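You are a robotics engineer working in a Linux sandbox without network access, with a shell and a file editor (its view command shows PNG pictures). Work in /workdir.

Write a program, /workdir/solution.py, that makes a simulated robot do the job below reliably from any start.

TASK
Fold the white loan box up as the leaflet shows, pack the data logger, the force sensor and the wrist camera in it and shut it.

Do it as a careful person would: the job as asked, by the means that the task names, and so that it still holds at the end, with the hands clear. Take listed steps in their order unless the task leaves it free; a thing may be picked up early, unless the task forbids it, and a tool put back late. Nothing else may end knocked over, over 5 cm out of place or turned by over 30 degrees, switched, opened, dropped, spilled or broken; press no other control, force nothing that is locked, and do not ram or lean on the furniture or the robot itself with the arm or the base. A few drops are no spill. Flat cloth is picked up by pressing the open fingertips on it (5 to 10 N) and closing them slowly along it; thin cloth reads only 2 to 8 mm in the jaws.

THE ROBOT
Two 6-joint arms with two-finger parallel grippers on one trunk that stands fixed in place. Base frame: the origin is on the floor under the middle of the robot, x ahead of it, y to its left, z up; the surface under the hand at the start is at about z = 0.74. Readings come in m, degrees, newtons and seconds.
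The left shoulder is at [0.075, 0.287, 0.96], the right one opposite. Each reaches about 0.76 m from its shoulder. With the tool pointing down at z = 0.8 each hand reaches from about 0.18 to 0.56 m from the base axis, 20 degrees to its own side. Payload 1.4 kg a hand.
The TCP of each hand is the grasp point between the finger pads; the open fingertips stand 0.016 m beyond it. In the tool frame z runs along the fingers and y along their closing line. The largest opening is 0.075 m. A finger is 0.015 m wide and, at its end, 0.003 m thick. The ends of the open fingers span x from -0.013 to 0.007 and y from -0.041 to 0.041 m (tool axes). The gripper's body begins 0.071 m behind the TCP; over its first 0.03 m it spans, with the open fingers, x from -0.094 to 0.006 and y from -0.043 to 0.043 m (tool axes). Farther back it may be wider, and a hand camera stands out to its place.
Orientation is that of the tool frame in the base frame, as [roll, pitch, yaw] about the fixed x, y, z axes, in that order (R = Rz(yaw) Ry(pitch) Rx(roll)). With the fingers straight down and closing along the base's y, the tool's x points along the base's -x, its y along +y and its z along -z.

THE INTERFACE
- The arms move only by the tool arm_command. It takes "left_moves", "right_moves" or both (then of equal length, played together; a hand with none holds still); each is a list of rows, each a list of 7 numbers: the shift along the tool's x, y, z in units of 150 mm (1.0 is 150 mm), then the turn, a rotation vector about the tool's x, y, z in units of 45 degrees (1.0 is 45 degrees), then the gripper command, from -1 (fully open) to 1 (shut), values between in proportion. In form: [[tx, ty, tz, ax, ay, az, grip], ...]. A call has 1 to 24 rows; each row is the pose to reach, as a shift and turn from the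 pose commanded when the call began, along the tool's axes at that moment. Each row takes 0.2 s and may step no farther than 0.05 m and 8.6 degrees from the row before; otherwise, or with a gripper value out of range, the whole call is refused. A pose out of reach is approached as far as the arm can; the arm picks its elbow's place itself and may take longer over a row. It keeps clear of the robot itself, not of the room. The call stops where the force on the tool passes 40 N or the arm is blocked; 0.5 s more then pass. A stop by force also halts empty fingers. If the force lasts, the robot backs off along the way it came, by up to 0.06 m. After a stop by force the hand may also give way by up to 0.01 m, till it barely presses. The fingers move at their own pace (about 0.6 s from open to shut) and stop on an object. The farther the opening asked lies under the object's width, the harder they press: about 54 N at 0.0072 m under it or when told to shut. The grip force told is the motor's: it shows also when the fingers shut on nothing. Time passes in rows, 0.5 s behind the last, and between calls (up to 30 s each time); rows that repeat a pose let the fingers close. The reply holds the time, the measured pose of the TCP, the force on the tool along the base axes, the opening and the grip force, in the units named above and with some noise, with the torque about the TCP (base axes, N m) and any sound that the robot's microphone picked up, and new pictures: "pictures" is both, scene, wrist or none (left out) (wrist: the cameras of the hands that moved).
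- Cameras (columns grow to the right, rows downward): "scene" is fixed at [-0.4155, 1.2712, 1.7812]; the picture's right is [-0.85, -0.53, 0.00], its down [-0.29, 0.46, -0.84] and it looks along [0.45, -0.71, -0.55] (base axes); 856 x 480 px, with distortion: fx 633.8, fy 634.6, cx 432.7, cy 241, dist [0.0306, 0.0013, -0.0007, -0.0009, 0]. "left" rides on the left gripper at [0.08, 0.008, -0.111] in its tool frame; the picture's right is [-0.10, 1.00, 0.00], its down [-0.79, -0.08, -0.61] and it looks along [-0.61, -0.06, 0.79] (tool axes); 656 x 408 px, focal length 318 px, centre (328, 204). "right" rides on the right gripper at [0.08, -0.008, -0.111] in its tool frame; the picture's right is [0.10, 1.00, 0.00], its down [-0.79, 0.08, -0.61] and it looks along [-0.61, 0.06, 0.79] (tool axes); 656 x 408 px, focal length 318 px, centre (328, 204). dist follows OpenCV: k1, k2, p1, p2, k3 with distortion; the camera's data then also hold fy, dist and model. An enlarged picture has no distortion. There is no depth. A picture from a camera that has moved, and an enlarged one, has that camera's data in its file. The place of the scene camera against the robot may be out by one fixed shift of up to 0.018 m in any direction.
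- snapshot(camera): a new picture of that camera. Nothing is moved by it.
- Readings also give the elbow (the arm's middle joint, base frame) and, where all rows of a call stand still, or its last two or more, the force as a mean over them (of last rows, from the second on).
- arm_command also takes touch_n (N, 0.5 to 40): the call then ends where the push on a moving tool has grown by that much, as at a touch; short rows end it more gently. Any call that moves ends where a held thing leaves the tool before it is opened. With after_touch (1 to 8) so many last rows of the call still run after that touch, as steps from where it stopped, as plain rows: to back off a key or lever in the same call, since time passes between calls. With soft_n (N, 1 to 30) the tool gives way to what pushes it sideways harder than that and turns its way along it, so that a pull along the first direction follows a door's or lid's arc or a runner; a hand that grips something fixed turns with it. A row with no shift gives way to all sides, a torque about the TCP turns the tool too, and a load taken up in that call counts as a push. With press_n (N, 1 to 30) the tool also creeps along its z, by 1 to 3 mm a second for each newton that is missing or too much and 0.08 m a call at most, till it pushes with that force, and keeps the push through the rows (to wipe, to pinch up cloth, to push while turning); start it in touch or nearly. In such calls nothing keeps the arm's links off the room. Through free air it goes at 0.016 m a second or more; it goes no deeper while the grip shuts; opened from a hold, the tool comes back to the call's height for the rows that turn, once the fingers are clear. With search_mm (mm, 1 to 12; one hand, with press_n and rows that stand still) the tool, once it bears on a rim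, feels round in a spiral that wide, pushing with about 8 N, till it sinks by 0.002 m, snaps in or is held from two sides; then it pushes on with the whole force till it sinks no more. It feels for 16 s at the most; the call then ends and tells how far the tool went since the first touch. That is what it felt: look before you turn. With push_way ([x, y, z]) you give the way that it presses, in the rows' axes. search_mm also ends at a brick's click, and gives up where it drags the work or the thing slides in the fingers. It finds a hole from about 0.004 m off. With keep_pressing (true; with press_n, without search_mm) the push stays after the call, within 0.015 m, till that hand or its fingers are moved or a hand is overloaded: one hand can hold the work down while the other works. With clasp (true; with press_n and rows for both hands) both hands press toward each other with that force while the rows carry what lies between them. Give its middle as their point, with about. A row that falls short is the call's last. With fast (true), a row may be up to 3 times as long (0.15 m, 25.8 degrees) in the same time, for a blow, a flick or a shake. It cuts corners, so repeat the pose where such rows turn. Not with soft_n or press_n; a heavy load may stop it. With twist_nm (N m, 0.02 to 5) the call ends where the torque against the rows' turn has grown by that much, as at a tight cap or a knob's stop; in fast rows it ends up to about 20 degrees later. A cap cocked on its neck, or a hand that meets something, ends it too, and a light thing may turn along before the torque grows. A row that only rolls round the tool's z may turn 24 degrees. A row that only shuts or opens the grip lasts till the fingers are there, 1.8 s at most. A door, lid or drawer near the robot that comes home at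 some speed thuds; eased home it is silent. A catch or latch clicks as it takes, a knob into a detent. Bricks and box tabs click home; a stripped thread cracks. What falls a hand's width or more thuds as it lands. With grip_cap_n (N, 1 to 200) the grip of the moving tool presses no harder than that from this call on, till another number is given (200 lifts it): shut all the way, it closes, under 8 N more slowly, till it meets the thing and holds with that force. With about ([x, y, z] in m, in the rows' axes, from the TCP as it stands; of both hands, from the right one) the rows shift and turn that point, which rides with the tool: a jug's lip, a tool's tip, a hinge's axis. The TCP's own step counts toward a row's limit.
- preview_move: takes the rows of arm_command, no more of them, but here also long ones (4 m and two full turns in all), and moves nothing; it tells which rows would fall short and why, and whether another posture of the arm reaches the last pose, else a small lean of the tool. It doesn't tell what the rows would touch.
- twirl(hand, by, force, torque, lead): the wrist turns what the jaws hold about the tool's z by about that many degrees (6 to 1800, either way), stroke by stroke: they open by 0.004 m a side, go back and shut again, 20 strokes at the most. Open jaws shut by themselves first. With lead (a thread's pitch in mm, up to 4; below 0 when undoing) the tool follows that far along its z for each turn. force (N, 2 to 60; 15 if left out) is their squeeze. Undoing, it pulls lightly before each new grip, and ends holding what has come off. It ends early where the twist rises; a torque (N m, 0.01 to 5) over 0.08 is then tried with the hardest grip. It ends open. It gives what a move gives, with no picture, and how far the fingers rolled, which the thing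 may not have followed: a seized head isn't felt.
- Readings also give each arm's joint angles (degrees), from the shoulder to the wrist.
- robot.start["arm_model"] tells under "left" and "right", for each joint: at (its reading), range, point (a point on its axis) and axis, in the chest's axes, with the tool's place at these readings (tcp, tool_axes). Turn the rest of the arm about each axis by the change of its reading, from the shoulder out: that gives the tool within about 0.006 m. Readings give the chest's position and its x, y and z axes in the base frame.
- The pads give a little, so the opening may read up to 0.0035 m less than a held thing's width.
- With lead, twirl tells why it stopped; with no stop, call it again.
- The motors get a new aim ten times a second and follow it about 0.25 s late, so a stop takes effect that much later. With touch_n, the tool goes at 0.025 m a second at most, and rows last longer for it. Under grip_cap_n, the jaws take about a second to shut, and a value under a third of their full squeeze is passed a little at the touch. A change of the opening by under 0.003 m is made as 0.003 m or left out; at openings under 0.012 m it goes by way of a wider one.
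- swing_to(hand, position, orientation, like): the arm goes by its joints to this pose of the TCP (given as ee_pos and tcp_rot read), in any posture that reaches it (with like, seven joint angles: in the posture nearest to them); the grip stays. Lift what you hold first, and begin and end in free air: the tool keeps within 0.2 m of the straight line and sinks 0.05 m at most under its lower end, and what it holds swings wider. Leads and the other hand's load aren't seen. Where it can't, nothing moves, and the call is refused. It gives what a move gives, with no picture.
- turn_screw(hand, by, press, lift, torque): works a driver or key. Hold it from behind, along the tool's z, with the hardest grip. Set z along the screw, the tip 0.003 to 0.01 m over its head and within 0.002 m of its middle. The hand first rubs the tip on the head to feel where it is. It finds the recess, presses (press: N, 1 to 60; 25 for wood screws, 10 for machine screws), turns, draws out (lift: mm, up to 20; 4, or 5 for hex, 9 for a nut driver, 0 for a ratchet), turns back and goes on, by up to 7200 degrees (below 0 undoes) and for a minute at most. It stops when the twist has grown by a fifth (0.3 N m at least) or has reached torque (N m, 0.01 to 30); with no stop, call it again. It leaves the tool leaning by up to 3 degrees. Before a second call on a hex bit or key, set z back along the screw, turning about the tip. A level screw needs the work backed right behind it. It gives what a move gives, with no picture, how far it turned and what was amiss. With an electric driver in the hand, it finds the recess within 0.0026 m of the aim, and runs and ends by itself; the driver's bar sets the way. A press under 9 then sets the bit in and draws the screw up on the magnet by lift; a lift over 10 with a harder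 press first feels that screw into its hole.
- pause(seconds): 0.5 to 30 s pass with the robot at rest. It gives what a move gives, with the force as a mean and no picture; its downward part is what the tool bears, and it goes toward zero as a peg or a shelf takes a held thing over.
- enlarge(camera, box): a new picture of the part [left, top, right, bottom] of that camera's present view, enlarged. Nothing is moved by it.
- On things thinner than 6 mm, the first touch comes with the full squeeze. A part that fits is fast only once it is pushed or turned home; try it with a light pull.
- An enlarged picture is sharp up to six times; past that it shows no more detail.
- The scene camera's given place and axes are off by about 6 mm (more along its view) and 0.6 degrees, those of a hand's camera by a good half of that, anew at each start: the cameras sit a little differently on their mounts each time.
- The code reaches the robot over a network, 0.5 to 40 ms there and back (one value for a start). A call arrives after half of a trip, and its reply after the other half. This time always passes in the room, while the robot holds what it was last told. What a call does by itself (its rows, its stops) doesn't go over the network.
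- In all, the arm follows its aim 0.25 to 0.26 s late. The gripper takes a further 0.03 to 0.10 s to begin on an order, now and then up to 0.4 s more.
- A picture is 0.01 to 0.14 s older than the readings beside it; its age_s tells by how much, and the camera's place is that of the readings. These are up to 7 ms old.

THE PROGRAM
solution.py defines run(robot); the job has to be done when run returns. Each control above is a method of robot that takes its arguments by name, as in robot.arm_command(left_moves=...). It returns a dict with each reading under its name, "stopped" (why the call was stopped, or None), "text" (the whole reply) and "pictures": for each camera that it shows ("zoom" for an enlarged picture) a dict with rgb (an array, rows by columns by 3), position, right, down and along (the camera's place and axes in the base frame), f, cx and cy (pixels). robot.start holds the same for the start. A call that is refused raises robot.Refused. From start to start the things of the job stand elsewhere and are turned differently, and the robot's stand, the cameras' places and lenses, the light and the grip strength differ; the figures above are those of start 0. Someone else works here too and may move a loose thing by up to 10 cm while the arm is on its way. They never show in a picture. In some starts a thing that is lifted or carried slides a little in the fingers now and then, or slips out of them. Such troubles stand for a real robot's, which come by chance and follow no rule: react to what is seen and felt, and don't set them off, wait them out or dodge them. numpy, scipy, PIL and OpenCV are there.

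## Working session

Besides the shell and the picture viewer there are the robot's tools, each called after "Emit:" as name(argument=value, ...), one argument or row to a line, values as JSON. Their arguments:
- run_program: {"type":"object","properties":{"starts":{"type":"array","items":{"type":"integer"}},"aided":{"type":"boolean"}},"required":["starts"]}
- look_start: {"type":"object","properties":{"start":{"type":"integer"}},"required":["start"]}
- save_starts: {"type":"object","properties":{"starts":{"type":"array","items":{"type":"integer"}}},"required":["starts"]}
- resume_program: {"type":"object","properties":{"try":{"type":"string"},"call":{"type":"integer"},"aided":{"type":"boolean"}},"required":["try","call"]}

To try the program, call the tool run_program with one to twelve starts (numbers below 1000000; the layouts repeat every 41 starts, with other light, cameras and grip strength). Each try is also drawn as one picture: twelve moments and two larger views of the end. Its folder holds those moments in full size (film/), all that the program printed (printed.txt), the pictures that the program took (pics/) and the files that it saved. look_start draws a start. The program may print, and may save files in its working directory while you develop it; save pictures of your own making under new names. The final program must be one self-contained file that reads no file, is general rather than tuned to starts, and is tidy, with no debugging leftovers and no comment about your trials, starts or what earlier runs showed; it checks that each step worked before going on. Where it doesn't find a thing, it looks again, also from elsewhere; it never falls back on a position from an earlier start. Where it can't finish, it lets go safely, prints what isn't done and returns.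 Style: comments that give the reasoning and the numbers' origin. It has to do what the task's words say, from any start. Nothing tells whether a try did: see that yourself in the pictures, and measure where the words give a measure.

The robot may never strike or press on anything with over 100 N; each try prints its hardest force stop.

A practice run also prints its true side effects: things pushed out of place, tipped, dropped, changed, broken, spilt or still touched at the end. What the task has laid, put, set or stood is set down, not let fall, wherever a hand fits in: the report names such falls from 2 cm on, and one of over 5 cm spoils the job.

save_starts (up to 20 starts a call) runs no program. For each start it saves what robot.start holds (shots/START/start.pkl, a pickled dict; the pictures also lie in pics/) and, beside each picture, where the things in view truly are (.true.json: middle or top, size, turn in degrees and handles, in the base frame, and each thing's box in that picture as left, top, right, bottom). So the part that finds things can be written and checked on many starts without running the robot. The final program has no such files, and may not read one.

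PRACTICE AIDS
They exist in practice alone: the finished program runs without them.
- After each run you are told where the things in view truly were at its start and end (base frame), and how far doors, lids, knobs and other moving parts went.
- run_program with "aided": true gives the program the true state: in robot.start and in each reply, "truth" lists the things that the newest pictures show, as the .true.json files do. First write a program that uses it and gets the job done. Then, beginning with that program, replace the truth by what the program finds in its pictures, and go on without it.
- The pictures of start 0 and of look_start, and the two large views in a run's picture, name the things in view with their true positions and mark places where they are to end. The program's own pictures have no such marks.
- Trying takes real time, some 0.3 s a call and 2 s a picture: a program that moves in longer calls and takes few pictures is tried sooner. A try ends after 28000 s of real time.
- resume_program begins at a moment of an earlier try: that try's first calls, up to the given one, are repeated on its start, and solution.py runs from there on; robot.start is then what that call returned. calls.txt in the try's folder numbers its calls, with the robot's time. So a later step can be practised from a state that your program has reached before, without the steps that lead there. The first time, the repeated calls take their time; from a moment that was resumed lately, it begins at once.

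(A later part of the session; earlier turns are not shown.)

```bash
cd /workdir && cat src/*.py > solution.py && python3 -m py_compile solution.py && awk 'length>120' solution.py | wc -l && grep -n -i -E "truth|open\(|pickle|start [0-9]|trial|debug" solution.py; wc -l solution.py; cat src/c_rig.py src/d_model.py
```

```text
1
584:        trial, score = Frame(frame.origin, turn(Z, angle) @ frame.R), np.zeros(len(shifts))
587:                inside, outside = (view.project(trial.world(points + way * margin) + shifts[:, None])
593:            best = score.max(), Frame(trial.origin + shifts[score.argmax()], trial.R)
1666 solution.py


class Rig:
    """Both arms, and the calls that move them."""

    def __init__(self, robot):
        self.robot, self.clicks, self.setbacks = robot, 0, 0
        self.left, self.right = self.arms = [Arm(name, self.shoulder(name)) for name in ("left", "right")]
        self.note(robot.start)

    def shoulder(self, name):
        points = self.robot.start["arm_model"][name]["point"]
        return 1000 * (vec(*points[0][:2], points[1][2]) + self.robot.start["chest position"]) - TABLE

    def note(self, reply):
        for arm in self.arms:
            arm.read(reply)
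        self.reply = reply
        self.clicks += str(reply.get("heard")).count("click")

    def other(self, arm):
        return self.right if arm is self.left else self.left

    def regain(self, arm):
        """Make the motors' aim known, by naming one a little above the present pose."""
        position = np.array(self.reply[arm.name + "_ee_pos"]) + 0.008 * Z
        orientation = list(self.reply[arm.name + "_tcp_rot"])
        p, R = arm.chain(arm.measured)[:2]
        try:
            self.note(self.robot.swing_to(hand=arm.name, position=position.tolist(), orientation=orientation))
            arm.lost = bool(self.reply["stopped"])
        except self.robot.Refused:
            arm.lost = True
        arm.restart(arm.measured if arm.lost else arm.solve(p + 8 * Z, R)[0])

    def play(self, **options):
        """Run what both arms have queued, side by side."""
        while any(arm.rows for arm in self.arms):
            moving = [arm for arm in self.arms if arm.rows]
            count = min(24, max(len(arm.rows) for arm in moving))
            queued = {arm: arm.rows for arm in self.arms}
            moves = {arm.name + "_moves": arm.take_rows(count) for arm in moving}
            try:
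                self.note(self.robot.arm_command(**moves, **options))
                amiss = self.reply["stopped"] or "out of reach" in self.reply["text"] and "a move fell short"
            except self.robot.Refused as refusal:
                amiss = f"a move was refused ({refusal})"
            if amiss:
                self.left.lost = self.right.lost = True
                # Card that slides through half-open jaws counts as a slip, too. That is no reason to stop.
                slip = re.search(r"row (\d+) \((left|right) hand\): the held thing left", amiss)
                if not slip or getattr(self, slip[2]).gap == 0:
                    raise Trouble(amiss)
                for arm, rows in queued.items():
                    arm.resume(rows[int(slip[1]):])

    def wait(self, seconds):
        self.play()
        self.note(self.robot.pause(seconds=seconds))
        if self.reply["stopped"]:
            self.left.lost = self.right.lost = True
            raise Trouble(self.reply["stopped"])

    def press(self, arm, p, R, force):
        """Queue holding something down with the shut fingertips; they land at 20 mm a second."""
        p = vec(*p)
        R = arm.leaning(p + 50 * Z, R)
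        arm.hover(p, R, 0, max(p[2] + 30, 65))
        arm.to(p + 12 * Z, step=20)
        arm.to(p - Z, step=4)
        arm.to(push=-force * Z)

    def grip(self, arm, what, p=None, width=(0.8, 4.5), **options):
        """Shut the jaws, on the way to p, and check what they hold. One layer of card reads 2 mm."""
        self.play()
        arm.to(p, gap=0)
        self.play(**options)
        opening = np.inf
        while arm.opening < opening - 0.5:  # the gripper can start late
            opening = arm.opening
            self.wait(0.5)
        arm.accept()
        if not width[0] < arm.opening < width[1]:
            raise Trouble(f"the {what} is not in the jaws, which read {arm.opening:.1f} mm")

    def release(self, arm, gap, height):
        """Stop pushing first: a loaded tip that is let go snaps onto the table. The way up is left queued."""
        if norm(arm.push):
            arm.to(push=0 * Z)
        self.play()
        arm.to(gap=gap)
        self.play(grip_cap_n=200)
        arm.rise(height)

    def brace(self, arm):
        """Queue the holding hand to push against what `arm` does to the work; the table's friction helps."""
        holder = self.other(arm)
        holder.to(push=holder.frame.R.T @ vec(*-0.7 * arm.push[:2], holder.push[2]))

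    def insist(self, arm, way, limit):
        """Push harder along `way`, up to `limit`, till the tip lags its plan by under 4 mm."""
        for _ in range(3):
            self.play()
            lag, push = (arm.goal()[0] - arm.tip()) @ way, arm.frame.R.T @ arm.push
            if lag < 4 or push @ way > limit - 0.1:
                break
            arm.to(push=push + way * min(lag / arm.give(way), limit - push @ way))
            self.brace(arm)
        self.play()


# ---------------------------------------------------------------- the box

def mirrored(half):
    return half + [(-u, v) for u, v in half[::-1]]


# The flat blank, measured in pictures: u across it, away from the robot, v toward the lid, from the
# middle of the base. Each panel has its parent, the foot of its crease and its outline.
CARD, SIDE, END, WALL, LID, WING = 3.0, 86.5, 81.5, 49.2, 153.3, 82.0
PANELS = {
    "base": (None, None, mirrored([(SIDE, -END), (SIDE, END)])),
    "front": ("base", (0, -END), mirrored([(88, -130.7), (88, -END)])),
    "top": ("front", (0, -130.7), mirrored([(84, -137.4), (84, -130.7)])),
    "inner": ("top", (0, -137.4), mirrored([(30.3, -182.6), (31.8, -185.6), (63.7, -185.6), (65, -182.6),
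                                            (81, -182.6), (84, -137.4)])),
    "back": ("base", (0, END), mirrored([(87, END), (87, 130.7)])),
    "lid": ("back", (0, 130.7), mirrored([(83.2, 130.7), (83.2, 284)])),
    "flap": ("lid", (0, 284), mirrored([(77.8, 284), (65.8, 324.3)])),
    "far side": ("base", (SIDE, 0), [(SIDE, -78.3), (135.7, -78.3), (135.7, 78.3), (SIDE, 78.3)]),
    "far front ear": ("far side", (0, -78.3),
                      [(89.8, -136.8), (124, -136.8), (133.8, -117.2), (133.8, -78.3), (89.8, -78.3)]),
    "far back ear": ("far side", (0, 78.3),
                     [(89.8, 78.3), (133.8, 78.3), (133.8, 114.8), (124.3, 134.2), (89.8, 134.2)]),
    "far wing": ("lid", (WING, 0), [(WING, 135.8), (96.5, 142.8), (106.3, 152.2), (115.3, 165.5),
                                    (123.7, 182), (123.7, 261.4), (WING, 276.8)]),
}
PANELS.update({name.replace("far", "near"):
               (parent.replace("far", "near"), (-foot[0], foot[1]), [(-u, v) for u, v in outline[::-1]])
               for name, (parent, foot, outline) in PANELS.items() if "far" in name})


def rim(outline, step=6.0):
    """Points along an outline that runs anticlockwise, and the outward direction at each."""
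    points, normals = [], []
    for a, b in zip(np.array(outline), np.roll(outline, -1, 0)):
        count = int(norm(b - a) / step)
        points += [(*(a + (b - a) * (i + 0.5) / count), CARD / 2) for i in range(count)]
        normals += [np.cross((*(b - a), 0), Z) / norm(b - a)] * count
    return np.array(points), np.array(normals)


RIMS = {name: rim(outline) for name, (_, _, outline) in PANELS.items()}


def panel_frames(frame, folds):
    """Where each panel lies when the creases stand at the angles in `folds` (0 if left out)."""
    frames = {"base": frame}
    for name, (parent, foot, _) in list(PANELS.items())[1:]:
        hinge, R = vec(*foot, CARD / 2), turn(np.cross((*foot, 0), Z) / norm(foot), folds.get(name, 0.0))
        frames[name] = Frame(frames[parent].world(hinge - R @ hinge), frames[parent].R @ R)
    return frames


def edge_points(frames, eye):
    """The rims of those faces of the card that are turned toward `eye`."""
    return np.vstack([frame.world(RIMS[name][0] + np.sign(frame.local(eye)[2]) * CARD / 2 * Z)
                      for name, frame in frames.items()])


def on_blank(points, margin=0.0):
    """Which points, in the blank's frame, lie on the flat blank or within `margin` of it."""
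    outlines = [np.float32(outline) for _, _, outline in PANELS.values()]
    return np.array([any(cv2.pointPolygonTest(outline, (u, v), True) > -margin for outline in outlines)
                     for u, v, _ in points])


FREE_RIM = ~on_blank(np.vstack([points + 6 * normals for points, normals in RIMS.values()]), 2)
```

```bash
cd /workdir && cat src/e_view.py src/f_find.py
```

```text
# ---------------------------------------------------------------- seeing

def ramp(values, low, high):
    return np.clip((values - low) / (high - low), 0, 1)


def sample(image, pixels):
    """The image at (..., 2) pixel places; 0 outside it."""
    flat = np.float32(pixels).reshape(-1, pixels.shape[-2], 2)
    return cv2.remap(image, flat, None, cv2.INTER_LINEAR).reshape(pixels.shape[:-1])


def adjust(misses, x, spread, tolerance, rounds=3):
    """Gauss-Newton steps that shrug off misses well over `tolerance`, with x expected within `spread`."""
    for _ in range(rounds):
        miss = misses(x)
        slope = np.column_stack([(misses(x + d) - miss) / d.sum() for d in np.diag(spread / 1000)])
        weighted = slope.T / (1 + (miss / tolerance) ** 2)
        information = weighted @ slope + np.diag(spread ** -2)
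        x = x - np.linalg.solve(information, weighted @ miss + x / spread ** 2)
    return x, information


def block(length, width, height):
    return np.array([(x * length / 2, y * width / 2, z) for x in (-1, 1) for y in (-1, 1) for z in (0, height)])


# Corners of a finger, from its tip in tool axes, with 3 mm to spare.
FINGER = np.array([(8, -3, 2), (8, 5, 2), (8, -3, -80), (8, 27, -80), (-6, -3, 2), (-94, -3, -62), (-94, 27, -62)])


class View:
    """A hand camera's picture, sorted into green table and white card."""

    def __init__(self, arm, picture):
        self.arm, self.q = arm, arm.measured
        p, R = arm.chain(self.q)[:2]
        axes = np.column_stack([picture[key] for key in ("right", "down", "along")])
        self.mount = Frame((1000 * vec(*picture["position"]) - TABLE - p) @ R, R.T @ expm(logm(axes)))
        self.focal, self.centre = picture["f"], vec(picture["cx"], picture["cy"]) - 0.5
        rgb = cv2.GaussianBlur(np.float32(picture["rgb"]), (0, 0), 0.8)
        # The gripper's grey body always fills the foot of the picture, and so gives the colour cast.
        # Light tones show 85 % of that cast, and what is burnt out has to stay white.
        rows, columns = rgb.shape[:2]
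        grey = rgb[int(0.91 * rows):, int(0.35 * columns):int(0.65 * columns)].mean((0, 1))
        gain = (grey.mean() / grey) ** 0.85
        self.rgb = np.minimum(rgb * gain, 255 * gain.min())
        self.clear, hand = np.ones((rows, columns), np.float32), Frame(*arm.pose(self.q))
        finger = FINGER + arm.opening / 2 * Y
        for part in (finger, finger * (1, -1, 1), block(104, 126, 24) - (44, 0, 104)):
            cv2.fillConvexPoly(self.clear, cv2.convexHull(np.int32(self.project(hand.world(part)))), 0)
        red, green, blue = cv2.split(cv2.GaussianBlur(self.rgb, (0, 0), 1.0))
        # The table is 13 to 30 % greener than red, in glare 5 %; card in deep shade still reads 70.
        self.table = ramp(green - red, 1.5 + 0.02 * green, 3 + 0.06 * green) * (blue < 1.1 * green + 5) * self.clear
        self.card = ramp(red, 55, 90) * (self.clear - self.table)
        self.bare = 0, 0  # two corners of the part of the table, if known, where nothing but the box is white
        self.paleness = 2.5 * self.rgb[..., 0] - 1.5 * self.rgb[..., 1]

    def camera(self):
        (p, R), errors = self.arm.pose(self.q), self.arm.errors
        return Frame(p + R @ (self.mount.origin + errors[12:15]), R @ expm(errors[15:]) @ self.mount.R)

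    def project(self, points):
        seen = self.camera().local(points)
        return self.focal * seen[..., :2] / np.maximum(seen[..., 2:], 1.0) + self.centre

    def ground(self, pixels, height=0.0):
        """Where the rays through these pixels meet a level plane."""
        camera, slopes = self.camera(), (np.asarray(pixels) - self.centre) / self.focal
        rays = slopes @ camera.R[:, :2].T + camera.R[:, 2]
        return camera.origin + rays * (height - camera.origin[2]) / np.minimum(rays[..., 2:], -1e-3)

    def silhouette(self, frames):
        """Which edge points stand against the background here, their outward way in the picture, and whether
        the card must look white at each: a face that is turned downward mirrors the table's green."""
        eye = self.camera().origin
        points = edge_points(frames, eye)
        outward = np.vstack([RIMS[name][1] @ frame.R.T for name, frame in frames.items()])
        along = np.vstack([np.cross(RIMS[name][1], Z) @ frame.R.T for name, frame in frames.items()])
        pixels = self.project(points)
        normals = (self.project(points + along) - pixels)[:, ::-1] * [1, -1]
        normals /= np.linalg.norm(normals, axis=1, keepdims=True) + 1e-9
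        normals *= np.sign(np.sum(normals * (self.project(points + outward) - pixels), 1, keepdims=True))
        background, white = np.ones_like(self.card), np.ones_like(self.card)
        for name, frame in frames.items():
            downward = np.sign(frame.local(eye)[2]) * frame.R[2, 2] < -0.25
            for face in (0, CARD):
                corners = self.project(frame.world([(u, v, face) for u, v in PANELS[name][2]]))
                for mask in (background, white)[:1 + downward]:
                    cv2.fillPoly(mask, [np.int32(corners.clip(-20000, 20000).round())], 0)
        keep = sample(background, pixels + 3 * normals) * sample(background, pixels + 8 * normals) > 0.9
        return np.flatnonzero(keep), normals[keep], sample(white, pixels - 3 * normals)[keep] > 0.9

    def find_edges(self, pixels, normals, reach):
        """Along each normal, the sharpest step from card to table; also whether there is one."""
        steps = np.arange(-reach, reach + 0.1, 0.25)
        line, normals = pixels[:, None] + steps[:, None] * normals[:, None], normals[:, None]
        # The card's cut edge is dark and shows up to 8 pixels wide, so the green may begin late.
        beyond = np.maximum(sample(self.table, line + 4 * normals), sample(self.table, line + 9 * normals))
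        drop = sample(self.paleness, line - normals) - sample(self.paleness, line + normals)
        drop *= beyond * sample(self.card, line - 3 * normals) > 0.3
        return line[np.arange(len(line)), drop.argmax(1)], drop.max(1) > 20


def search(views, frame, folds, span, swing):
    """The best of a grid of places on the table round `frame`, within span mm and swing degrees."""
    frames, best = panel_frames(frame, folds), (-np.inf, frame)
    pitch, step = np.clip(span / 10, 4, 12), np.clip(swing / 4, 2, 6)
    offsets = np.arange(-(span // pitch), span // pitch + 1) * pitch
    shifts = np.array([(x, y, 0) for x in offsets for y in offsets])
    rims = []
    for view in views:
        outward = np.vstack([RIMS[name][1] @ panel.R.T for name, panel in frames.items()])
        points = edge_points(frames, view.camera().origin)
        keep, _, white = view.silhouette(frames)
        keep = keep[white] if folds else np.flatnonzero(FREE_RIM)
        rims.append((view, frame.local(points[keep[::2]]), outward[keep[::2]] @ frame.R * (pitch / 2 + 3)))
    for angle in np.arange(-(swing // step), swing // step + 1) * step:
        trial, score = Frame(frame.origin, turn(Z, angle) @ frame.R), np.zeros(len(shifts))
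        for view, points, margin in rims:
            if len(points):
                inside, outside = (view.project(trial.world(points + way * margin) + shifts[:, None])
                                   for way in (-1, 1))
                score += np.sum(sample(view.card, inside) * sample(view.table, outside)
                                - sample(view.table, inside), 1)
        score -= 0.002 * np.linalg.norm(shifts, axis=1) + 0.01 * abs(angle)  # of equals, the nearest
        if score.max() > best[0]:
            best = score.max(), Frame(trial.origin + shifts[score.argmax()], trial.R)
    return best[1]


class Fit:
    """The box's pose, and the angles of the creases in `loose`, that lay its outline on the pictures."""

    def __init__(self, views, frame, folds, lift=1.0, tilt=0.4, loose=(), reaches=(9, 6, 4, 3)):
        self.start, self.given, self.loose = frame, folds, loose
        spread = vec(20, 20, lift, tilt, tilt, 8, *[15] * len(loose))
        x = np.zeros(len(spread))
        for reach in reaches:
            self.match(views, x, reach)
            # Neighbouring points err together, so each counts as if it were good to 3 pixels only.
            x, self.information = adjust(lambda x: self.misses(x) / 3, x, spread, reach / 12)
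        self.frame, self.folds = self.state(x)
        self.hits = int(np.sum(np.abs(self.misses(x)) < 1.5))
        # Points that find no edge may be hidden, but green inside the outline or card outside tells against it.
        self.agreement = self.hits / (self.hits + self.against + 1)

    def state(self, x):
        folds = {**self.given, **{name: self.given.get(name, 0) + d for name, d in zip(self.loose, x[6:])}}
        return Frame(self.start.origin + x[:3], expm(np.radians(x[3:6])) @ self.start.R), folds

    def match(self, views, x, reach):
        frames, self.matches, self.against = panel_frames(*self.state(x)), [], 0
        for view in views:
            keep, normals, white = view.silhouette(frames)
            if len(keep):
                pixels = view.project(edge_points(frames, view.camera().origin)[keep])
                edges, found = view.find_edges(pixels, normals, reach)
                self.matches.append((view, keep[found], normals[found], edges[found]))
                behind = view.ground(pixels + 7 * normals)[:, :2]
                bare = np.all((view.bare[0] < behind) & (behind < view.bare[1]), 1)
                stray = bare * sample(view.card, pixels + 7 * normals)
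                self.against += np.sum((white * sample(view.table, pixels - 4 * normals) + stray)[~found] > 0.5)

    def misses(self, x):
        frames = panel_frames(*self.state(x))
        return np.concatenate([[]] + [
            np.sum((view.project(edge_points(frames, view.camera().origin)[keep]) - edges) * normals, 1)
            for view, keep, normals, edges in self.matches])


class Sighting:
    """The flat blank as one camera saw it: the target that the arms are calibrated on."""

    def __init__(self, view, guess):
        fit, camera = Fit([view], guess, {}, 25, 5, reaches=(14, 9, 5, 3)), view.camera()
        self.view, self.good = view, fit.hits > 45 and fit.agreement > 0.9
        self.seen = Frame(camera.local(fit.frame.origin), camera.R.T @ fit.frame.R)
        # Play in the gears moves the camera by 0.6 mm and 0.15 degrees, however sharp the picture is.
        lever = np.eye(6)
        lever[:3, 3:] = np.radians(np.cross(np.eye(3), fit.frame.origin - camera.origin).T)
        doubt = np.linalg.inv(fit.information) / 9 + lever @ np.diag(np.repeat([0.6, 0.15], 3) ** 2) @ lever.T
        self.weight = np.linalg.cholesky(np.linalg.inv(doubt)).T

    def frame(self):
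        camera = self.view.camera()
        return Frame(camera.world(self.seen.origin), camera.R @ self.seen.R)

    def miss(self, blank):
        frame = self.frame()
        return self.weight @ np.r_[frame.origin - blank.origin, np.degrees(logm(frame.R @ blank.R.T))]


# How far the entries of Arm.errors may be out. The wrist's joints carry most of the task's 2 to 6 degrees.
ERROR_SPREAD = np.r_[np.radians([1, 1, 1, 2.5, 2.5, 2.5]), [8] * 3, np.radians([0.6] * 3),
                     [3.5] * 3, np.radians([0.4] * 3)]


def calibrate(arms, surveys):
    """Make all sightings of each survey agree on one place; returns the blank's place in the last."""
    def misses(x):
        for arm, errors in zip(arms, x[:36].reshape(2, 18)):
            arm.calibrate(errors)
        blanks = [spot(*place) for place in places + x[36:].reshape(-1, 3)]
        return np.concatenate([seen.miss(blank) for survey, blank in zip(surveys, blanks) for seen in survey])

    places = np.array([(*survey[0].frame().origin[:2], survey[0].frame().yaw) for survey in surveys])
    x = np.r_[arms[0].errors, arms[1].errors, np.zeros(places.size)]
    for tolerance in (30, 3):
        x = adjust(misses, x, np.r_[ERROR_SPREAD, ERROR_SPREAD, [100] * places.size], tolerance)[0]
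    misses(x)
    return spot(*(places[-1] + x[-3:]))


# The three instruments less their rounded 4 mm, and after how many degrees each looks the same again.
ROUNDING = 4.0
ITEMS = {
    "data logger": (block(64, 36, 12), 180),
    "wrist camera": (block(34, 34, 13), 90),
    "force sensor": (np.array([(*22 * vec(*cs(a)), z) for a in range(0, 360, 15) for z in (0, 4)]), 15),
}
COMPASS = np.array(cs(np.arange(0, 360, 15)))


def outlines(mask):
    return cv2.findContours(mask, cv2.RETR_EXTERNAL, cv2.CHAIN_APPROX_SIMPLE)[0]


def blobs(view, name):
    """The logger is blue and the sensor's rim red. The camera is dark, but unlike a shadow not green."""
    red, green, blue = cv2.split(view.rgb)
    coloured = {"data logger": blue > 1.12 * green + 10, "force sensor": red > 1.15 * green + 10}
    if name in coloured:
        return outlines(np.uint8(coloured[name] * view.clear))
    table, found = np.average(view.rgb.reshape(-1, 3), 0, view.table.ravel() + 1e-6), []
    vivid = cv2.dilate(np.uint8(np.maximum(red, blue) > 1.5 * green + 20), np.ones((5, 5)))
    grey = np.uint8((green - red < 0.45 * (table[1] - table[0])) * view.clear) * (1 - vivid)
    for shade in np.geomspace(1.15, 0.3, 11):  # glare makes it as light as the table; shaded card is darker
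        mask = grey * (green < shade * table[1])
        cv2.drawContours(mask, outlines(mask), -1, 1, -1)  # fills in its white label
        found += outlines(cv2.morphologyEx(mask, cv2.MORPH_OPEN, np.ones((3, 3))))
    return found


def find_item(view, name):
    """The best match for an instrument in a view: by how many mm its outline is off, and its place."""
    corners, period = ITEMS[name]
    whole = cv2.erode(view.clear, np.ones((5, 5)), borderValue=0)
    best = np.inf, None
    for contour in blobs(view, name):
        hull = cv2.convexHull(contour)[:, 0]
        middle = view.ground((hull.max(0) + hull.min(0)) / 2, 10)
        scale = view.camera().local(middle)[2] / view.focal
        if not 900 < cv2.contourArea(hull) * scale ** 2 < 9000 or scale > 2.5:
            continue

        def misses(x):
            outline = view.project(spot(*(middle[:2] + x[:2]), x[2]).world(corners + ROUNDING * Z))
            return ((outline @ COMPASS).max(0) - (hull @ COMPASS).max(0)) * scale + ROUNDING

        x = min((vec(0, 0, yaw) for yaw in range(0, period, 15)), key=lambda x: norm(misses(x)))
        x = adjust(misses, x, vec(50, 50, 500), 3)[0]
        error = np.hypot(misses(x).std(), misses(x).mean() / 2) + 1 - sample(whole, hull).min()
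        if error < best[0]:
            best = error, spot(*(middle[:2] + x[:2]), x[2])
    return best
```

```bash
cd /workdir && cat src/g_bench.py src/h_items.py
```

```text
# ---------------------------------------------------------------- knowing the bench

# Poses to calibrate in: turn of the camera toward the arm's own side, lean ahead, lean outward, height.
# The high ones pass over anything on the table, the low ones are like those used in folding.
HIGH_VIEWS = [(45, -10, 10, 200), (90, -8, 0, 190), (70, 8, -15, 150), (20, -20, -10, 200), (0, 0, 0, 180),
              (-30, -10, 25, 190)]
LOW_VIEWS = [(45, 0, 0, 150), (120, 0, 0, 90), (90, -35, 15, 100), (90, 0, 30, 80), (80, 25, 15, 90),
             (0, 15, 0, 90), (-50, 0, 10, 100), (0, -10, 45, 90)]
# From these the right camera sees all that the right hand can reach: x, y, azimuth and lean ahead.
LOOKOUTS = [(280, -300, 180, 0), (420, -200, 180, -10), (330, -150, 270, 0), (300, -150, 120, 0),
            (400, -60, 200, -10), (430, -330, 190, -10), (300, -30, 230, 0)]


class Bench(Rig):
    """What the robot knows of the table and the things on it, and how it finds that out."""

    def __init__(self, robot):
        super().__init__(robot)
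        self.views = [View(arm, robot.start["pictures"][arm.name]) for arm in self.arms]
        self.box, self.folds, self.items, self.surveys = None, {}, {}, []
        self.near_edge = self.right_edge = self.leaflet = None
        self.unpacked, self.taken_from, self.glance = list(ITEMS), None, (None, [])

    def view(self, arm):
        self.wait(0.5)  # till the arm stands quite still
        return View(arm, self.robot.snapshot(camera=arm.name)["pictures"][arm.name])

    def work_in(self, frame):
        self.left.frame = self.right.frame = frame

    def rest(self, *arms, apart=250):
        """Queue the way to where a hand is clear of the work and its camera looks at it."""
        for arm in arms:
            frame, arm.frame = arm.frame, WORLD
            arm.rise(80)
            arm.to((310, 50 + arm.side * apart, 200), stance(180 - 45 * arm.side, -12, 22 * arm.side), OPEN,
                   step=35, swing=True)
            arm.frame = frame

    def find_blank(self):
        """Search all round for the flat blank, from further along the table if need be, and calibrate on it."""
        view = self.views[0]
        for apart in (250, 400, 100):
            sighting = Sighting(view, search([view], spot(420, 160), {}, 260, 180))
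            if sighting.good and self.box is None:
                self.box = spot(*sighting.frame().origin[:2], sighting.frame().yaw)
                return self.survey(HIGH_VIEWS)
            self.box = None
            self.rest(self.right)
            self.rest(self.left, apart=apart)
            view = self.view(self.left)
        raise Trouble("the flat box is not seen")

    def survey(self, poses):
        """Calibrate both arms by looking at the flat blank from many sides."""
        views = []
        self.work_in(WORLD)
        for arm in self.arms:
            self.rest(self.other(arm), apart=380)
            self.play()
            target = self.box.world((0, 50, 0)) + 50 * arm.side * Y
            for azimuth, ahead, outward, height in poses:
                R = stance(180 - arm.side * azimuth, ahead, arm.side * outward)
                sight = R @ (-80, 0, 127)  # from the camera past the fingertips
                p = target - sight * height / -sight[2]
                p = vec(np.clip(p[0], 280, 390), arm.side * np.clip(arm.side * p[1], 20, 450), height)
                if arm.reaches(p, R):
                    arm.to(p, R, OPEN, step=35, swing=True)
                    views.append(self.view(arm))
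                    arm.learn_friction()
            self.rest(arm)
            views.append(self.view(arm))
        self.views += views
        self.calibrate_on(views)

    def calibrate_on(self, views):
        """The second round starts from the first one's result, and so lays each outline more surely."""
        for span in (80, 0):
            sightings = [Sighting(view, search([view], self.box, {}, span, span / 8)) for view in views]
            sightings = [sighting for sighting in sightings if sighting.good]
            if min(sum(sighting.view.arm is arm for sighting in sightings) for arm in self.arms) < 2:
                raise Trouble("the blank is not seen well enough to calibrate on")
            self.box = calibrate(self.arms, self.surveys + [sightings])
        self.surveys.append(sightings)

    def map_table(self):
        """Find the table's near and right edges, and the nearest thing that stands behind the work."""
        self.views += [self.look_out(*lookout) for lookout in LOOKOUTS[:3]]
        xs, ys = np.arange(150, 700, 5), np.arange(-560, 350, 5)
        grid = np.array([[(x, y, 0) for y in ys] for x in xs])
        green = np.max([sample(view.table, view.project(grid)) for view in self.views], 0) > 0.6
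        self.near_edge = xs[np.argmax(green[:, ys > -300].mean(1) > 0.3)]
        self.right_edge = ys[np.argmax(green[(xs > self.near_edge) & (xs < 560)].mean(0) > 0.7)]
        free = green | on_blank(self.box.local(grid.reshape(-1, 3)), 10).reshape(green.shape)
        behind = np.uint8(~free[xs > 440][:, ys > -60])
        taken = cv2.morphologyEx(behind, cv2.MORPH_OPEN, np.ones((11, 11)), borderValue=0)  # not the instruments
        self.leaflet = xs[xs > 440][taken.any(1)].min(initial=xs[-1])

    def look_out(self, x, y, azimuth, lean):
        self.right.frame = WORLD
        self.right.rise(80)
        self.right.to((x, y, 190), stance(azimuth, lean), OPEN, step=35, swing=True)
        return self.view(self.right)

    def spy(self, name, views):
        """Whether these views show the instrument on the table; notes its place if so."""
        matches = [(error, place) for error, place in (find_item(view, name) for view in views)
                   # The farther from where it last was, the better it has to match.
                   if place and error + norm(place.origin - self.items.get(name, place).origin) / 300 < 4
                   and np.all(place.origin[:2] > (self.near_edge, self.right_edge))
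                   and np.all(place.origin[:2] < (850, 400))]
        if matches:
            self.items[name] = min(matches, key=lambda match: match[0])[1]
        return bool(matches)

    def look_for(self, name):
        if not any(self.spy(name, [self.look_out(*lookout)]) for lookout in LOOKOUTS):
            raise Trouble(f"the {name} is not seen")

    def look_at_box(self, apart):
        """Views from both hands at rest; they serve till something moves."""
        if self.glance[0] != (self.reply["clock"], apart):
            self.rest(*self.arms, apart=apart)
            self.play()
            for arm in self.arms:
                if arm.lost or norm(arm.tip() - arm.goal()[0]) > 10:
                    self.regain(arm)
            views = [self.view(arm) for arm in self.arms]
            self.glance = (self.reply["clock"], apart), views
        for view in self.glance[1] if self.folds else ():
            view.bare = (self.near_edge + 15, self.right_edge + 15), (self.leaflet - 15, 420)
        return self.glance[1]

    def locate(self, *shapes):
        """Take both hands off the work and measure the box anew; moves are then given in its frame.

        Returns the creases' measured angles. If one of `shapes` fits clearly better than self.folds, it counts."""
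        shapes = [self.folds] + [{**self.folds, **shape} for shape in shapes if shape.items() - self.folds.items()]
        for apart, span, swing in ((250, 24, 8), (250, 130, 42), (350, 24, 8), (350, 130, 42), (350, 300, 70)):
            views = self.look_at_box(apart)
            guesses = [(search(views, self.box, folds, span, swing), folds) for folds in shapes]
            for stiff in (False, True):  # shaded faces can draw loose creases off their angles
                fits = [Fit(views, frame, folds, loose=() if stiff else list(folds)) for frame, folds in guesses]
                fit = min(fits, key=lambda fit: (fit.hits < 60, fit.against - 8 * (fit is fits[0])))
                if fit.hits >= 60 and fit.agreement > 0.88 - 0.02 * min(self.setbacks, 4):
                    self.box, self.folds = spot(*fit.frame.origin[:2], fit.frame.yaw), fit.given
                    self.work_in(self.box)
                    return {name: fit.folds.get(name, 0.0) for name in PANELS}
        raise Trouble("the box is not seen in the shape that it should have")

    def slide_box(self, x, y, within=20):
        """Locate the box and, while it is out of place, drag it with a fingertip of each hand."""
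        for drags in range(9):
            folds = self.locate()
            off = self.box.origin - (x, y, 0)
            if abs(off[0]) < within + drags and abs(off[1]) < 25 and abs(self.box.yaw) < 7:
                return folds
            # The blank sweeps the least room when it turns about v = 40.
            swing, pivot = np.clip(-self.box.yaw, -45, 45), 40 * Y
            start, end = self.box.world(pivot), vec(x, y, 0) + pivot
            way = []
            for t in np.linspace(0, 1, int(max(norm(end - start) / 8, abs(swing) / 3)) + 2):
                R = turn(Z, self.box.yaw + t * swing)
                way.append(Frame(start + t * (end - start) - R @ pivot, R))
            # Holds on the middle line, but not so near that a hand's camera meets the robot's shelf.
            back, middle, front = (vec(np.clip(1.3 * (280 - self.box.world(v * Y)[0]), 0, 70), v, 0)
                                   for v in (150, 50, -50 if self.folds.get("front") else -115))
            if abs(swing) == 45:
                back, front = (pivot + across * way[len(way) // 2].R.T @ Y for across in (110, -110))
            holds = {self.left: back, self.right: front}
            if self.box.world(front)[1] > 130:  # too far over for the right hand
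                holds = {self.left: middle}
            self.drag({arm: [frame.world(place + CARD * Z) for frame in way] for arm, place in holds.items()},
                      lambda arm: stance(180 - 40 * arm.side, 0, 15 * arm.side), 8)
            self.box = way[-1]
        raise Trouble("the box does not slide into place")

    def drag(self, ways, stance_of, force):
        """Press on something and draw it along; the pads grip at least twice as well as the table."""
        self.work_in(WORLD)
        for arm, way in ways.items():
            farthest = max(way, key=lambda p: norm(p - arm.shoulder))
            self.press(arm, way[0], arm.leaning(farthest + 50 * Z, stance_of(arm)), force)
        self.play()
        for arm, way in ways.items():
            arm.accept()
            offset, run = arm.tip() - way[0], way[-1] - way[0]
            for p in way:
                arm.to(p + offset, push=force * (0.2 * run / max(norm(run), 20) - Z))
        self.play()
        ends = {arm: arm.goal()[0] for arm in ways}
        for _ in range(6):  # the soft arms lag behind by up to 40 mm: aim further till they have arrived
            lags = {arm: (end - arm.tip()) * (1, 1, 0) for arm, end in ends.items()}
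            if max(map(norm, lags.values())) < 4:
                break
            for arm, lag in lags.items():
                push = (arm.push + lag / arm.give(lag)) * (1, 1, 0)
                arm.to(push=push * min(1, force / norm(push)) - force * Z)
            self.play()
        for arm in ways:
            arm.accept()
            arm.to(push=-force * Z)
            arm.rise(60)
        self.play()


# ---------------------------------------------------------------- moving the instruments

# Places in the box. They leave 15 mm along the walls for wings and flap, and room for a finger in between.
BERTHS = {"data logger": (-32, 30), "wrist camera": (-42, -29), "force sensor": (39, -6)}
GRIP_HEIGHT = 6.0


def squared(R):
    """The stance R, turned about the upright till the jaws close along y."""
    return turn(Z, 90 - np.degrees(np.arctan2(R[1, 1], R[0, 1]))) @ R


class Packer(Bench):
    """Picks the instruments up and puts them down, always with the right hand."""

    def obstacles(self, name):
        """Points on the other instruments and on the box's walls, which a finger must not come down on."""
        points = [place.world(ITEMS[other][0] * scale) for other, place in self.items.items() if other != name
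                  for scale in (1, (1, 0, 1), (0, 1, 1))]
        if self.folds:
            points.append(self.box.world(RIMS["base"][0]))
        return np.vstack(points)[:, :2]

    def grasp(self, name, berth, hovering=False):
        """The best stance to take an instrument in: square to its faces, upright, and clear of its neighbours.
        Once it hovers there, the hand should not turn far: its camera would sweep past the trunk."""
        place, period, arm = self.items[name], ITEMS[name][1], self.right
        p, obstacles, options = place.origin + GRIP_HEIGHT * Z, self.obstacles(name), []
        easiest = np.degrees(np.arctan2(*(arm.shoulder - p)[1::-1])) % 360
        for azimuth in easiest + np.arange(-105, 106, 3):
            skew = abs(wrap(azimuth - place.yaw, period)) if period > 15 else 0
            fingers = p[:2] + np.outer((-38, 38), cs(azimuth + 90))
            crowding = max(18 - np.linalg.norm(obstacles - fingers[:, None], axis=2).min(), 0)
            twist = abs(wrap(azimuth - Frame(*arm.goal()).yaw)) / 4 if hovering else abs(azimuth - easiest) / 15
            options += [(skew + 0.6 * abs(lean) + 4 * crowding + twist, azimuth, lean)
                        for lean in range(-30, 31, 5) if skew < 20]
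        for _, azimuth, lean in sorted(options):
            R = stance(azimuth) @ turn(Y, lean)  # leant about the closing line, both tips are equally low
            delivers = berth is None or abs(lean) <= 20 and arm.reaches(self.box.world((*berth, 80)),
                                                                        self.box.R @ squared(R))
            if delivers and arm.reaches(p, R, 68) and arm.reaches(p + 74 * Z, R, 68):
                return R
        return None

    def approach(self, name, berth):
        """Hover over an instrument till a look from there confirms its place: it may have been moved."""
        arm = self.right
        for _ in range(8):
            arm.frame, place = WORLD, self.items[name]
            R = self.grasp(name, berth)
            inward = (arm.shoulder - place.origin) * (1, 1, 0)
            beyond, inward = norm(inward) - 500, inward / norm(inward)
            azimuth = np.degrees(np.arctan2(inward[1], inward[0])) % 360
            if R is None:
                arm.hover(place.origin + max(beyond, 80) * inward, stance(azimuth, *15 * inward[:2]), OPEN, 100)
            else:
                arm.rise(80)
                arm.to(place.origin + 70 * Z, R, OPEN, step=35, swing=True)
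            if not self.spy(name, [self.view(arm)]):
                self.look_for(name)
            elif norm(self.items[name].origin - place.origin) < 15:
                if R is not None and self.grasp(name, berth) is not None:
                    return self.grasp(name, berth, hovering=True)
                # Too far off to grip. With its camera to the side the hand can lean further, and draw it nearer.
                top = self.items[name].origin + 20 * Z + 6 * inward
                way = [top + s * inward for s in np.arange(0, np.clip(beyond, 40, 100), 8)]
                self.drag({arm: way}, lambda _: stance(azimuth + 80), 5)
                self.items[name] = spot(*way[-1][:2], self.items[name].yaw)
        raise Trouble(f"the {name} cannot be got at")

    def take(self, name, berth=None):
        """Grip an instrument with 25 N. Returns the stance that holds it level with the camera at azimuth 180."""
        arm, R = self.right, self.approach(name, berth)
        p = self.items[name].origin + GRIP_HEIGHT * Z
        arm.to(p + 60 * Z, R, swing=True)
        arm.to(p + 22 * Z)
        self.play()
        arm.to(p, step=5)
        self.play()
        if arm.tip()[2] > GRIP_HEIGHT + 8:
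            raise Trouble(f"a finger has landed on something beside the {name}")
        self.grip(arm, name, width=(34, 58), grip_cap_n=25)
        self.taken_from = p, R
        return squared(R)

    def put(self, name, p, R, height):
        """Carry what is held no higher than need be, and open only when it stands."""
        arm = self.right
        arm.rise(height)
        arm.to((p[0], p[1], height), R, step=25, swing=True)
        self.play()
        if arm.opening < 30:
            raise Trouble(f"the {name} has slipped out")
        arm.to(p + 20 * Z)
        arm.to(p + (GRIP_HEIGHT - 1) * Z, push=-Z, step=5)
        self.play()
        if arm.tip()[2] > p[2] + GRIP_HEIGHT + 10:
            raise Trouble(f"the {name} has come down on something")
        self.items[name] = spot(*arm.frame.world(p)[:2], Frame(p, arm.frame.R @ R).yaw)
        self.release(arm, arm.opening + 12, 80)
        self.play()

    def clear_room(self):
        """The front wall and the hand that folds it need the table up to y = -220: set the instruments aside."""
        for name in ITEMS:
            if name not in self.items and not self.spy(name, self.views):
                self.look_for(name)
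        arm, y = self.right, max(-320, self.right_edge + 55)
        for name in sorted(ITEMS, key=lambda name: norm(self.items[name].origin - arm.shoulder)):
            if self.items[name].origin[1] < max(y + 15, -275) and self.items[name].origin[0] < 560:
                continue
            R = self.take(name)
            others = [place.origin for other, place in self.items.items() if other != name]
            places = [vec(x, row, 0) for x in range(self.near_edge + 55, 551, 10) for row in (y, y - 80)
                      if row >= self.right_edge + 55 and arm.reaches((x, row, 0), R) and arm.reaches((x, row, 80), R)]
            self.put(name, min(places, default=self.items[name].origin,
                               key=lambda p: abs(p[0] - 290) - p[1] - 20 * min(95, *(norm(p - o) for o in others))),
                     R, 45)

    def astray(self):
        """The instruments that a look shows outside the box, or where its wings and flap have to go."""
        self.locate()
        self.right.hover((-30, 0), stance(180), OPEN, 100)
        views = [self.view(self.right)]
        if not all([self.spy(name, views) for name in ITEMS]):  # it may be in the walls' shade, or on the table
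            views += [self.look_out(*lookout) for lookout in LOOKOUTS[:3]]
        return [name for name in ITEMS if self.spy(name, views) and np.any(
            np.abs(self.box.local(self.items[name].world(ITEMS[name][0]))[:, :2] - (0, 6)) > (75, 68))]

    def pack(self):
        for name, berth in BERTHS.items():
            if name in self.unpacked:
                self.locate()
                R = self.take(name, berth)
                self.right.frame = self.box
                self.put(name, vec(*berth, CARD), R, 72)
                self.unpacked.remove(name)
        self.unpacked = self.astray()
        if self.unpacked:
            raise Trouble(f"these are not in their places: {self.unpacked}")
```

```bash
cd /workdir && sed -n 1,300p src/i_fold.py
```

```text
# ---------------------------------------------------------------- folding

# Card springs back. A crease that is held for some seconds keeps about half of its angle, and only one that
# is bent to its limit, near 140 degrees, stays at a right angle. So walls, ears and wings are overfolded.
SET_TIME = 7.0
SIDES, ENDS = {1: "far", -1: "near"}, {-1: "front", 1: "back"}
# The front wall's creases when it has sprung open again, and when it is rolled shut, which squares the sides.
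CURLED = dict(front=50, top=50, inner=35)
ROLLED = {"front": 89, "top": 81, "inner": 98, "far side": 89, "near side": 89}
DONE = True  # what a step returns when it sees its work done; till then it is called again


class Folder(Packer):
    """The steps of the leaflet. Places are in the box's frame: u away from the robot, v toward the lid."""

    def usual_x(self):
        """Both hands reach every part of a box that lies here; it may hang over the table's edge a little."""
        return max(min(370, self.leaflet - 140), self.near_edge + 55)

    def overfold(self, outward, angle):
        """Roll the left hand, which grips an upright panel, inward about the panel's crease, and back."""
        arm, axis = self.left, np.cross(outward, Z)
        crease = arm.goal()[0] * (1, 1, 0) + CARD / 2 * Z
        angle = arm.roll(crease, axis, angle, push=-2 * Z)
        self.wait(SET_TIME)
        if arm.opening < 0.8:
            raise Trouble("the card has slipped out of the jaws")
        arm.roll(crease, axis, -angle, push=0 * Z)

    def start_far_side(self):
        """Flat card gives no hold. So pin the far side, and tip the rest up by its near edge, on a pad's friction."""
        # The hand has to clear the trunk, and its finger to come down squarely on the table or clear of its edge.
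        x = max(370, self.usual_x()) + 4 * min(self.setbacks, 3)
        if self.near_edge + 115 < x < self.near_edge + 174:
            x = self.near_edge + 174
        self.slide_box(x, 75, within=6)
        left, right = self.arms
        self.press(right, (112, -55, CARD), stance(270, -8, -35), 16)
        self.play()

        def at_edge(angle, out, up):
            """The outer finger's pad faces the cut edge; it leans only part of the way with the card."""
            lean, (c, s) = turn(Y, min(0.7 * angle - 6, 16)), cs(angle)
            edge = vec(SIDE, 42, up) + (2 * SIDE + WALL + out) * vec(-c, 0, s)
            return edge + lean @ X * OPEN / 2, lean @ stance(90, 0, 20)

        def bear(push):
            left.accept()
            left.to(push=push)
            self.play()

        left.hover(*at_edge(0, 8, 0), OPEN, 60)
        left.to(*at_edge(0, 8, 10))
        self.play()
        left.to(*at_edge(0, 7, -2), step=4)
        self.play()
        bear(-8 * Z)
        for lift in (-2, 0, 2, 4, 6):  # ease off till the fingertip slides in to the edge
            height = left.tip()[2]
            bear(vec(4.5, 0, lift))
            if lift >= 0 and left.tip()[2] > height + 0.8:
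                break
        bear(vec(1.5, 0, -12))  # and down past it again
        bear(vec(4, 0, -6))
        left.accept()
        found = left.tip() - at_edge(0, 0, 0)[0]

        def tip_to(angles, force):
            for angle in angles:
                left.to(*at_edge(angle, -found[0], found[2] + 1), push=turn(Y, angle) @ (force, 0, 0.7), step=40)

        self.folds["far side"] = 20
        tip_to((1, 3, *range(6, 55, 6)), 4.5)
        self.wait(SET_TIME)
        tip_to(range(47, 11, -7), 3.5)
        right.rise(60)  # held flat any longer, the crease would lose its bend again
        self.play()
        left.to(left.goal()[0] - 10 * X, push=0 * Z, step=4)

    def start_near_side(self):
        """The far side is now a handle: with the near side pinned, tip the box about the near crease."""
        left, right = self.arms
        self.slide_box(max(380, self.near_edge + 152), 55, within=8)  # all of that side has to lie on the table
        self.press(right, (-104, -55, CARD), stance(265, 2, -30), 17)
        self.play()
        left.hover((90, 50), left.leaning(vec(90, 50, 75), stance(90, 0, 40)), 45, 75)
        left.to((90, 50, 32))
        self.grip(left, "far side", (SIDE, 50, 32))
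        self.folds["near side"] = 20
        crease = left.goal()[0] * (1, 1, 0) + (-2 * SIDE, 0, CARD / 2)
        tipped = -left.roll(crease, Y, -60, push=-1.5 * Z)
        self.wait(SET_TIME)
        left.roll(crease, Y, tipped - 25, push=0 * Z)
        self.play()
        right.rise(60)
        self.play()
        left.roll(crease, Y, 25)
        self.release(left, 40, 80)

    def raise_side(self, way, angle):
        """Push the edge of a side that stands at `angle` inward with one open finger, then grip and overfold it."""
        left, right = self.arms
        outward, crease, name = way * X, vec(way * SIDE, 50, 0), SIDES[way] + " side"
        under = min(WALL * cs(angle)[1] - CARD, 24)  # how far the fingertip reaches below the edge
        self.press(right, (-25 * way, -50, CARD), stance(230, -3, -32), 18)
        self.play()

        def at_edge(now, out=0):
            (c, s), done = cs(now), (now - angle) / (70 - angle)
            gap, lean = min(WALL * c + 25 + 2 * out, OPEN), turn(Y, 5 * way * (1 - done))
            edge = crease + (WALL * c + CARD / 2 * s + out) * outward + min(WALL * s - under - 2 * done, 29) * Z
            return edge - lean @ outward * gap / 2, lean @ stance(90, 0, 39 - 4 * way), gap

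        left.hover(*at_edge(angle, 8), 75)
        left.to(*at_edge(angle, 8), step=8)
        self.play()
        left.to(*at_edge(angle), push=-4 * outward)
        self.brace(left)
        self.play()
        for now in np.linspace(angle, 70, 4)[1:]:
            left.to(*at_edge(now), step=6)
            self.insist(left, cs(now)[0] * Z - cs(now)[1] * outward, 8)
        self.grip(left, name, crease + min(WALL - under - 2, 32) * Z)
        left.to(push=0 * Z)
        right.rise(30)
        self.play()
        left.accept()
        right.hover((0, -200), stance(230, 0, -25), 0, 80)
        self.play()
        self.folds[name] = 52
        self.overfold(outward, 52)
        self.folds[name] = 82
        self.release(left, 40, 80)

    def fold_side(self, way):
        name = SIDES[way] + " side"
        angle = self.locate(*({name: angle} for angle in (0, 20, 52, 82)))[name]
        if angle > 70:
            return DONE
        if angle < 35:
            (self.start_far_side if way > 0 else self.start_near_side)()
            if self.locate({name: 0})[name] < 10:
                raise Trouble(f"the {name} has stayed flat")
        x = min(self.box.origin[0], self.leaflet - 178) if way > 0 else self.usual_x() + 5
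        return self.raise_side(way, np.clip(self.slide_box(x, 70)[name], 12, 60))

    def twist_ear(self, way, end, angle):
        """Grip an ear that stands within 30 degrees of `angle`, and overfold it about its upright crease."""
        arm = self.left if end > 0 else self.right
        name, spin, crease = f"{SIDES[way]} {ENDS[end]} ear", way * end, vec(way * 89, end * 78.3, 0)
        p = crease + vec(*45 * vec(*cs(90 * end + angle * spin)), 35)
        R = stance(180 + (angle - 90) * spin)
        arm.hover(p + 6 * way * X, arm.leaning(p + (6 * way, 0, 35), R), 70, 70)
        arm.to(p + 6 * way * X, R)
        self.grip(arm, name, p)
        self.folds[name] = 40
        angle += arm.roll(crease, spin * Z, 149 - angle)
        self.wait(2 * SET_TIME)  # an ear that keeps under 85 degrees jams the wall that comes up behind it
        if arm.opening < 0.8:
            raise Trouble(f"the {name} has slipped out of the jaws")
        self.folds[name] = 87
        arm.roll(crease, spin * Z, 92 - angle)
        self.release(arm, 30, 75)

    def fold_ear(self, way, end):
        """The other hand holds the blank's other end down."""
        name, holder = f"{SIDES[way]} {ENDS[end]} ear", self.right if end > 0 else self.left
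        if self.locate({name: 0}, {name: 40})[name] > 60:
            return DONE
        self.slide_box(self.usual_x() - 5, 45)
        self.press(holder, (0, -120 if end > 0 else 160, CARD), stance(180 + 50 * end, 0, -28 * end), 12)
        return self.twist_ear(way, end, 30)  # taken at 30 degrees already, it leaves a twist within the wrist's range

    def hold_far_side(self):
        """The hand leans out of the other one's way, with its inner finger 10 mm short of the back ear."""
        self.left.hover((92, 38), stance(90, 0, 35), 45, 80)
        self.left.to((92, 38, 22))
        self.grip(self.left, "far side", (88, 38, 22))

    def leave_far_side(self):
        self.release(self.left, 40, 0)
        self.left.to(self.left.goal()[0] + (0, 30, 60))
        self.rest(self.left)
        self.play()

    def lead(self, place, lean, gap, push=(0, 0)):
        """Queue the right hand, leaning toward -v, so that its upper or leading fingertip comes to (v, z)."""
        self.right.to(vec(0, *(place - gap / 2 * vec(*cs(lean)))), turn(X, lean) @ stance(180, -10), gap,
                      vec(0, *push), step=8)

    def swing_front(self, angles, gap, force):
        """Turn front wall, top and inner wall as one, by a fingertip 16 mm from their end."""
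        for angle in angles:
            c, s = cs(angle)
            self.lead(vec(-END - 88 * c - 4 * s, CARD / 2 + 88 * s - 4 * c), 55 - angle / 18,
                      np.interp(angle, (60, 90), (1, gap)), (force * s, force * c))
        self.brace(self.right)
        self.play()

    def raise_front(self):
        """Lift the box so that a finger fits under its front, and bend that up till it stays half raised."""
        left, right = self.arms
        p, R = left.goal()
        left.to(p + 45 * Z, turn(X, -4) @ R)
        self.play()
        right.hover((0, -215), turn(X, 55) @ stance(180, -10), 1, 50)
        right.to((0, -215, 10))
        right.to((0, -163, 10))
        self.play()
        left.to(p, R, step=8)
        left.to(push=-14 * Z)
        self.play()
        self.folds["front"] = 50
        self.swing_front(range(15, 46, 5), 1, 3)
        self.swing_front(range(50, 96, 5), 1, 3)
        self.wait(SET_TIME)
        self.swing_front(range(85, 29, -5), 1, 0)
        right.to((0, -215, 60))

    def roll_front(self, curled):
        """One finger rolls the wall over the ears while the other keeps it upright."""
        right = self.right
        right.hover((0, -215), turn(X, 55) @ stance(180, -10), OPEN if curled else 1, 70)
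        self.play()
        if curled:  # it has sprung open again: the upper finger passes over it
            self.lead(vec(-100, 90), 55, OPEN)
            self.lead(vec(-42, 97), 55, OPEN, (4, 0))
        else:
            self.swing_front(range(30, 91, 5), 55, 2)
        self.folds.update(CURLED)
        for angle in range(70 if curled else 10, 141, 10):
            (c, s), lean = cs(angle), np.interp(angle, (0, 70, 90, 135, 160), (50, 40, 30, 5, 0))
            place = vec(-END, 50.7) + 6.7 * vec(*cs(90 - angle / 2)) + 30 * vec(s, c) + 2.5 * vec(-c, s)
            # The outer finger closes in only once it is well below the wall's top.
            gap = (place[0] + np.interp(angle, (70, 100), (96, 89))) / cs(lean)[0] if angle >= 70 else 60
            self.lead(place, lean, gap, (max(7 * c, 4), -8 * s))
            if angle % 30 == 0:
                self.brace(right)
                self.insist(right, vec(0, max(c, 0), -s) / norm((max(c, 0), s)), 14)

    def lock_front(self):
        """Squeeze the rolled wall shut, and get its tabs into their slots."""
        # The tabs jam on the base unless the squeeze comes low down, and the card gives way only slowly.
        right, gap = self.right, 28
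        for height in (16, 13, 10, 10):
            right.to((0, gap / 2 - 85.5, height), stance(180, -10), gap, vec(0, 2, -9), step=4)
            self.wait(2)
            if right.tip()[2] > 38:
                raise Trouble("a finger has landed on top of the wall")
            right.to(push=0 * Z)
            self.brace(right)
            self.play()
            right.to((0, -78, height), gap=4)
            self.wait(3)
            if right.opening < 12:
                break
            gap = right.opening + 6
            right.to(gap=gap)
        else:
            raise Trouble("the inner wall does not go down")
        self.folds.update(ROLLED)
        # The squeeze itself holds the inner wall up. So the outer finger lets go, and the inner one wipes it down.
        right.to(push=-6 * Y)
        for force in (5, 7, 9):
            self.brace(right)
            self.play()
            self.lead(vec(-73, height - 2), -6, 22, (-force - 1, -force))
            self.wait(1)
            if self.clicks >= 2:
                break
        right.to(push=0 * Z)
        self.brace(right)
        self.release(right, OPEN, 75)

    def fold_front(self):
        """Both tabs have to be heard clicking into their slots."""
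        folds = self.locate(*(dict(front=angle, top=0, inner=0) for angle in (0, 25, 50)), CURLED,
                            dict(CURLED, inner=10), dict(CURLED, front=20))
        if folds["front"] < 72:
            self.clicks = 0
        elif self.clicks >= 2:
            return DONE
        self.slide_box(self.usual_x(), 60)
        self.hold_far_side()
        curl = folds["top"] + folds["inner"]
        if folds["front"] < 35 and curl < 40:
            self.raise_front()
            return self.leave_far_side()
        self.left.to(push=-14 * Z)
        if folds["front"] < 72:
            self.roll_front(curl > 40)
        else:
            self.right.hover((0, -72), stance(180, -10), 28, 70)
        self.lock_front()
        self.leave_far_side()
        return self.press_front()

    def press_front(self):
```

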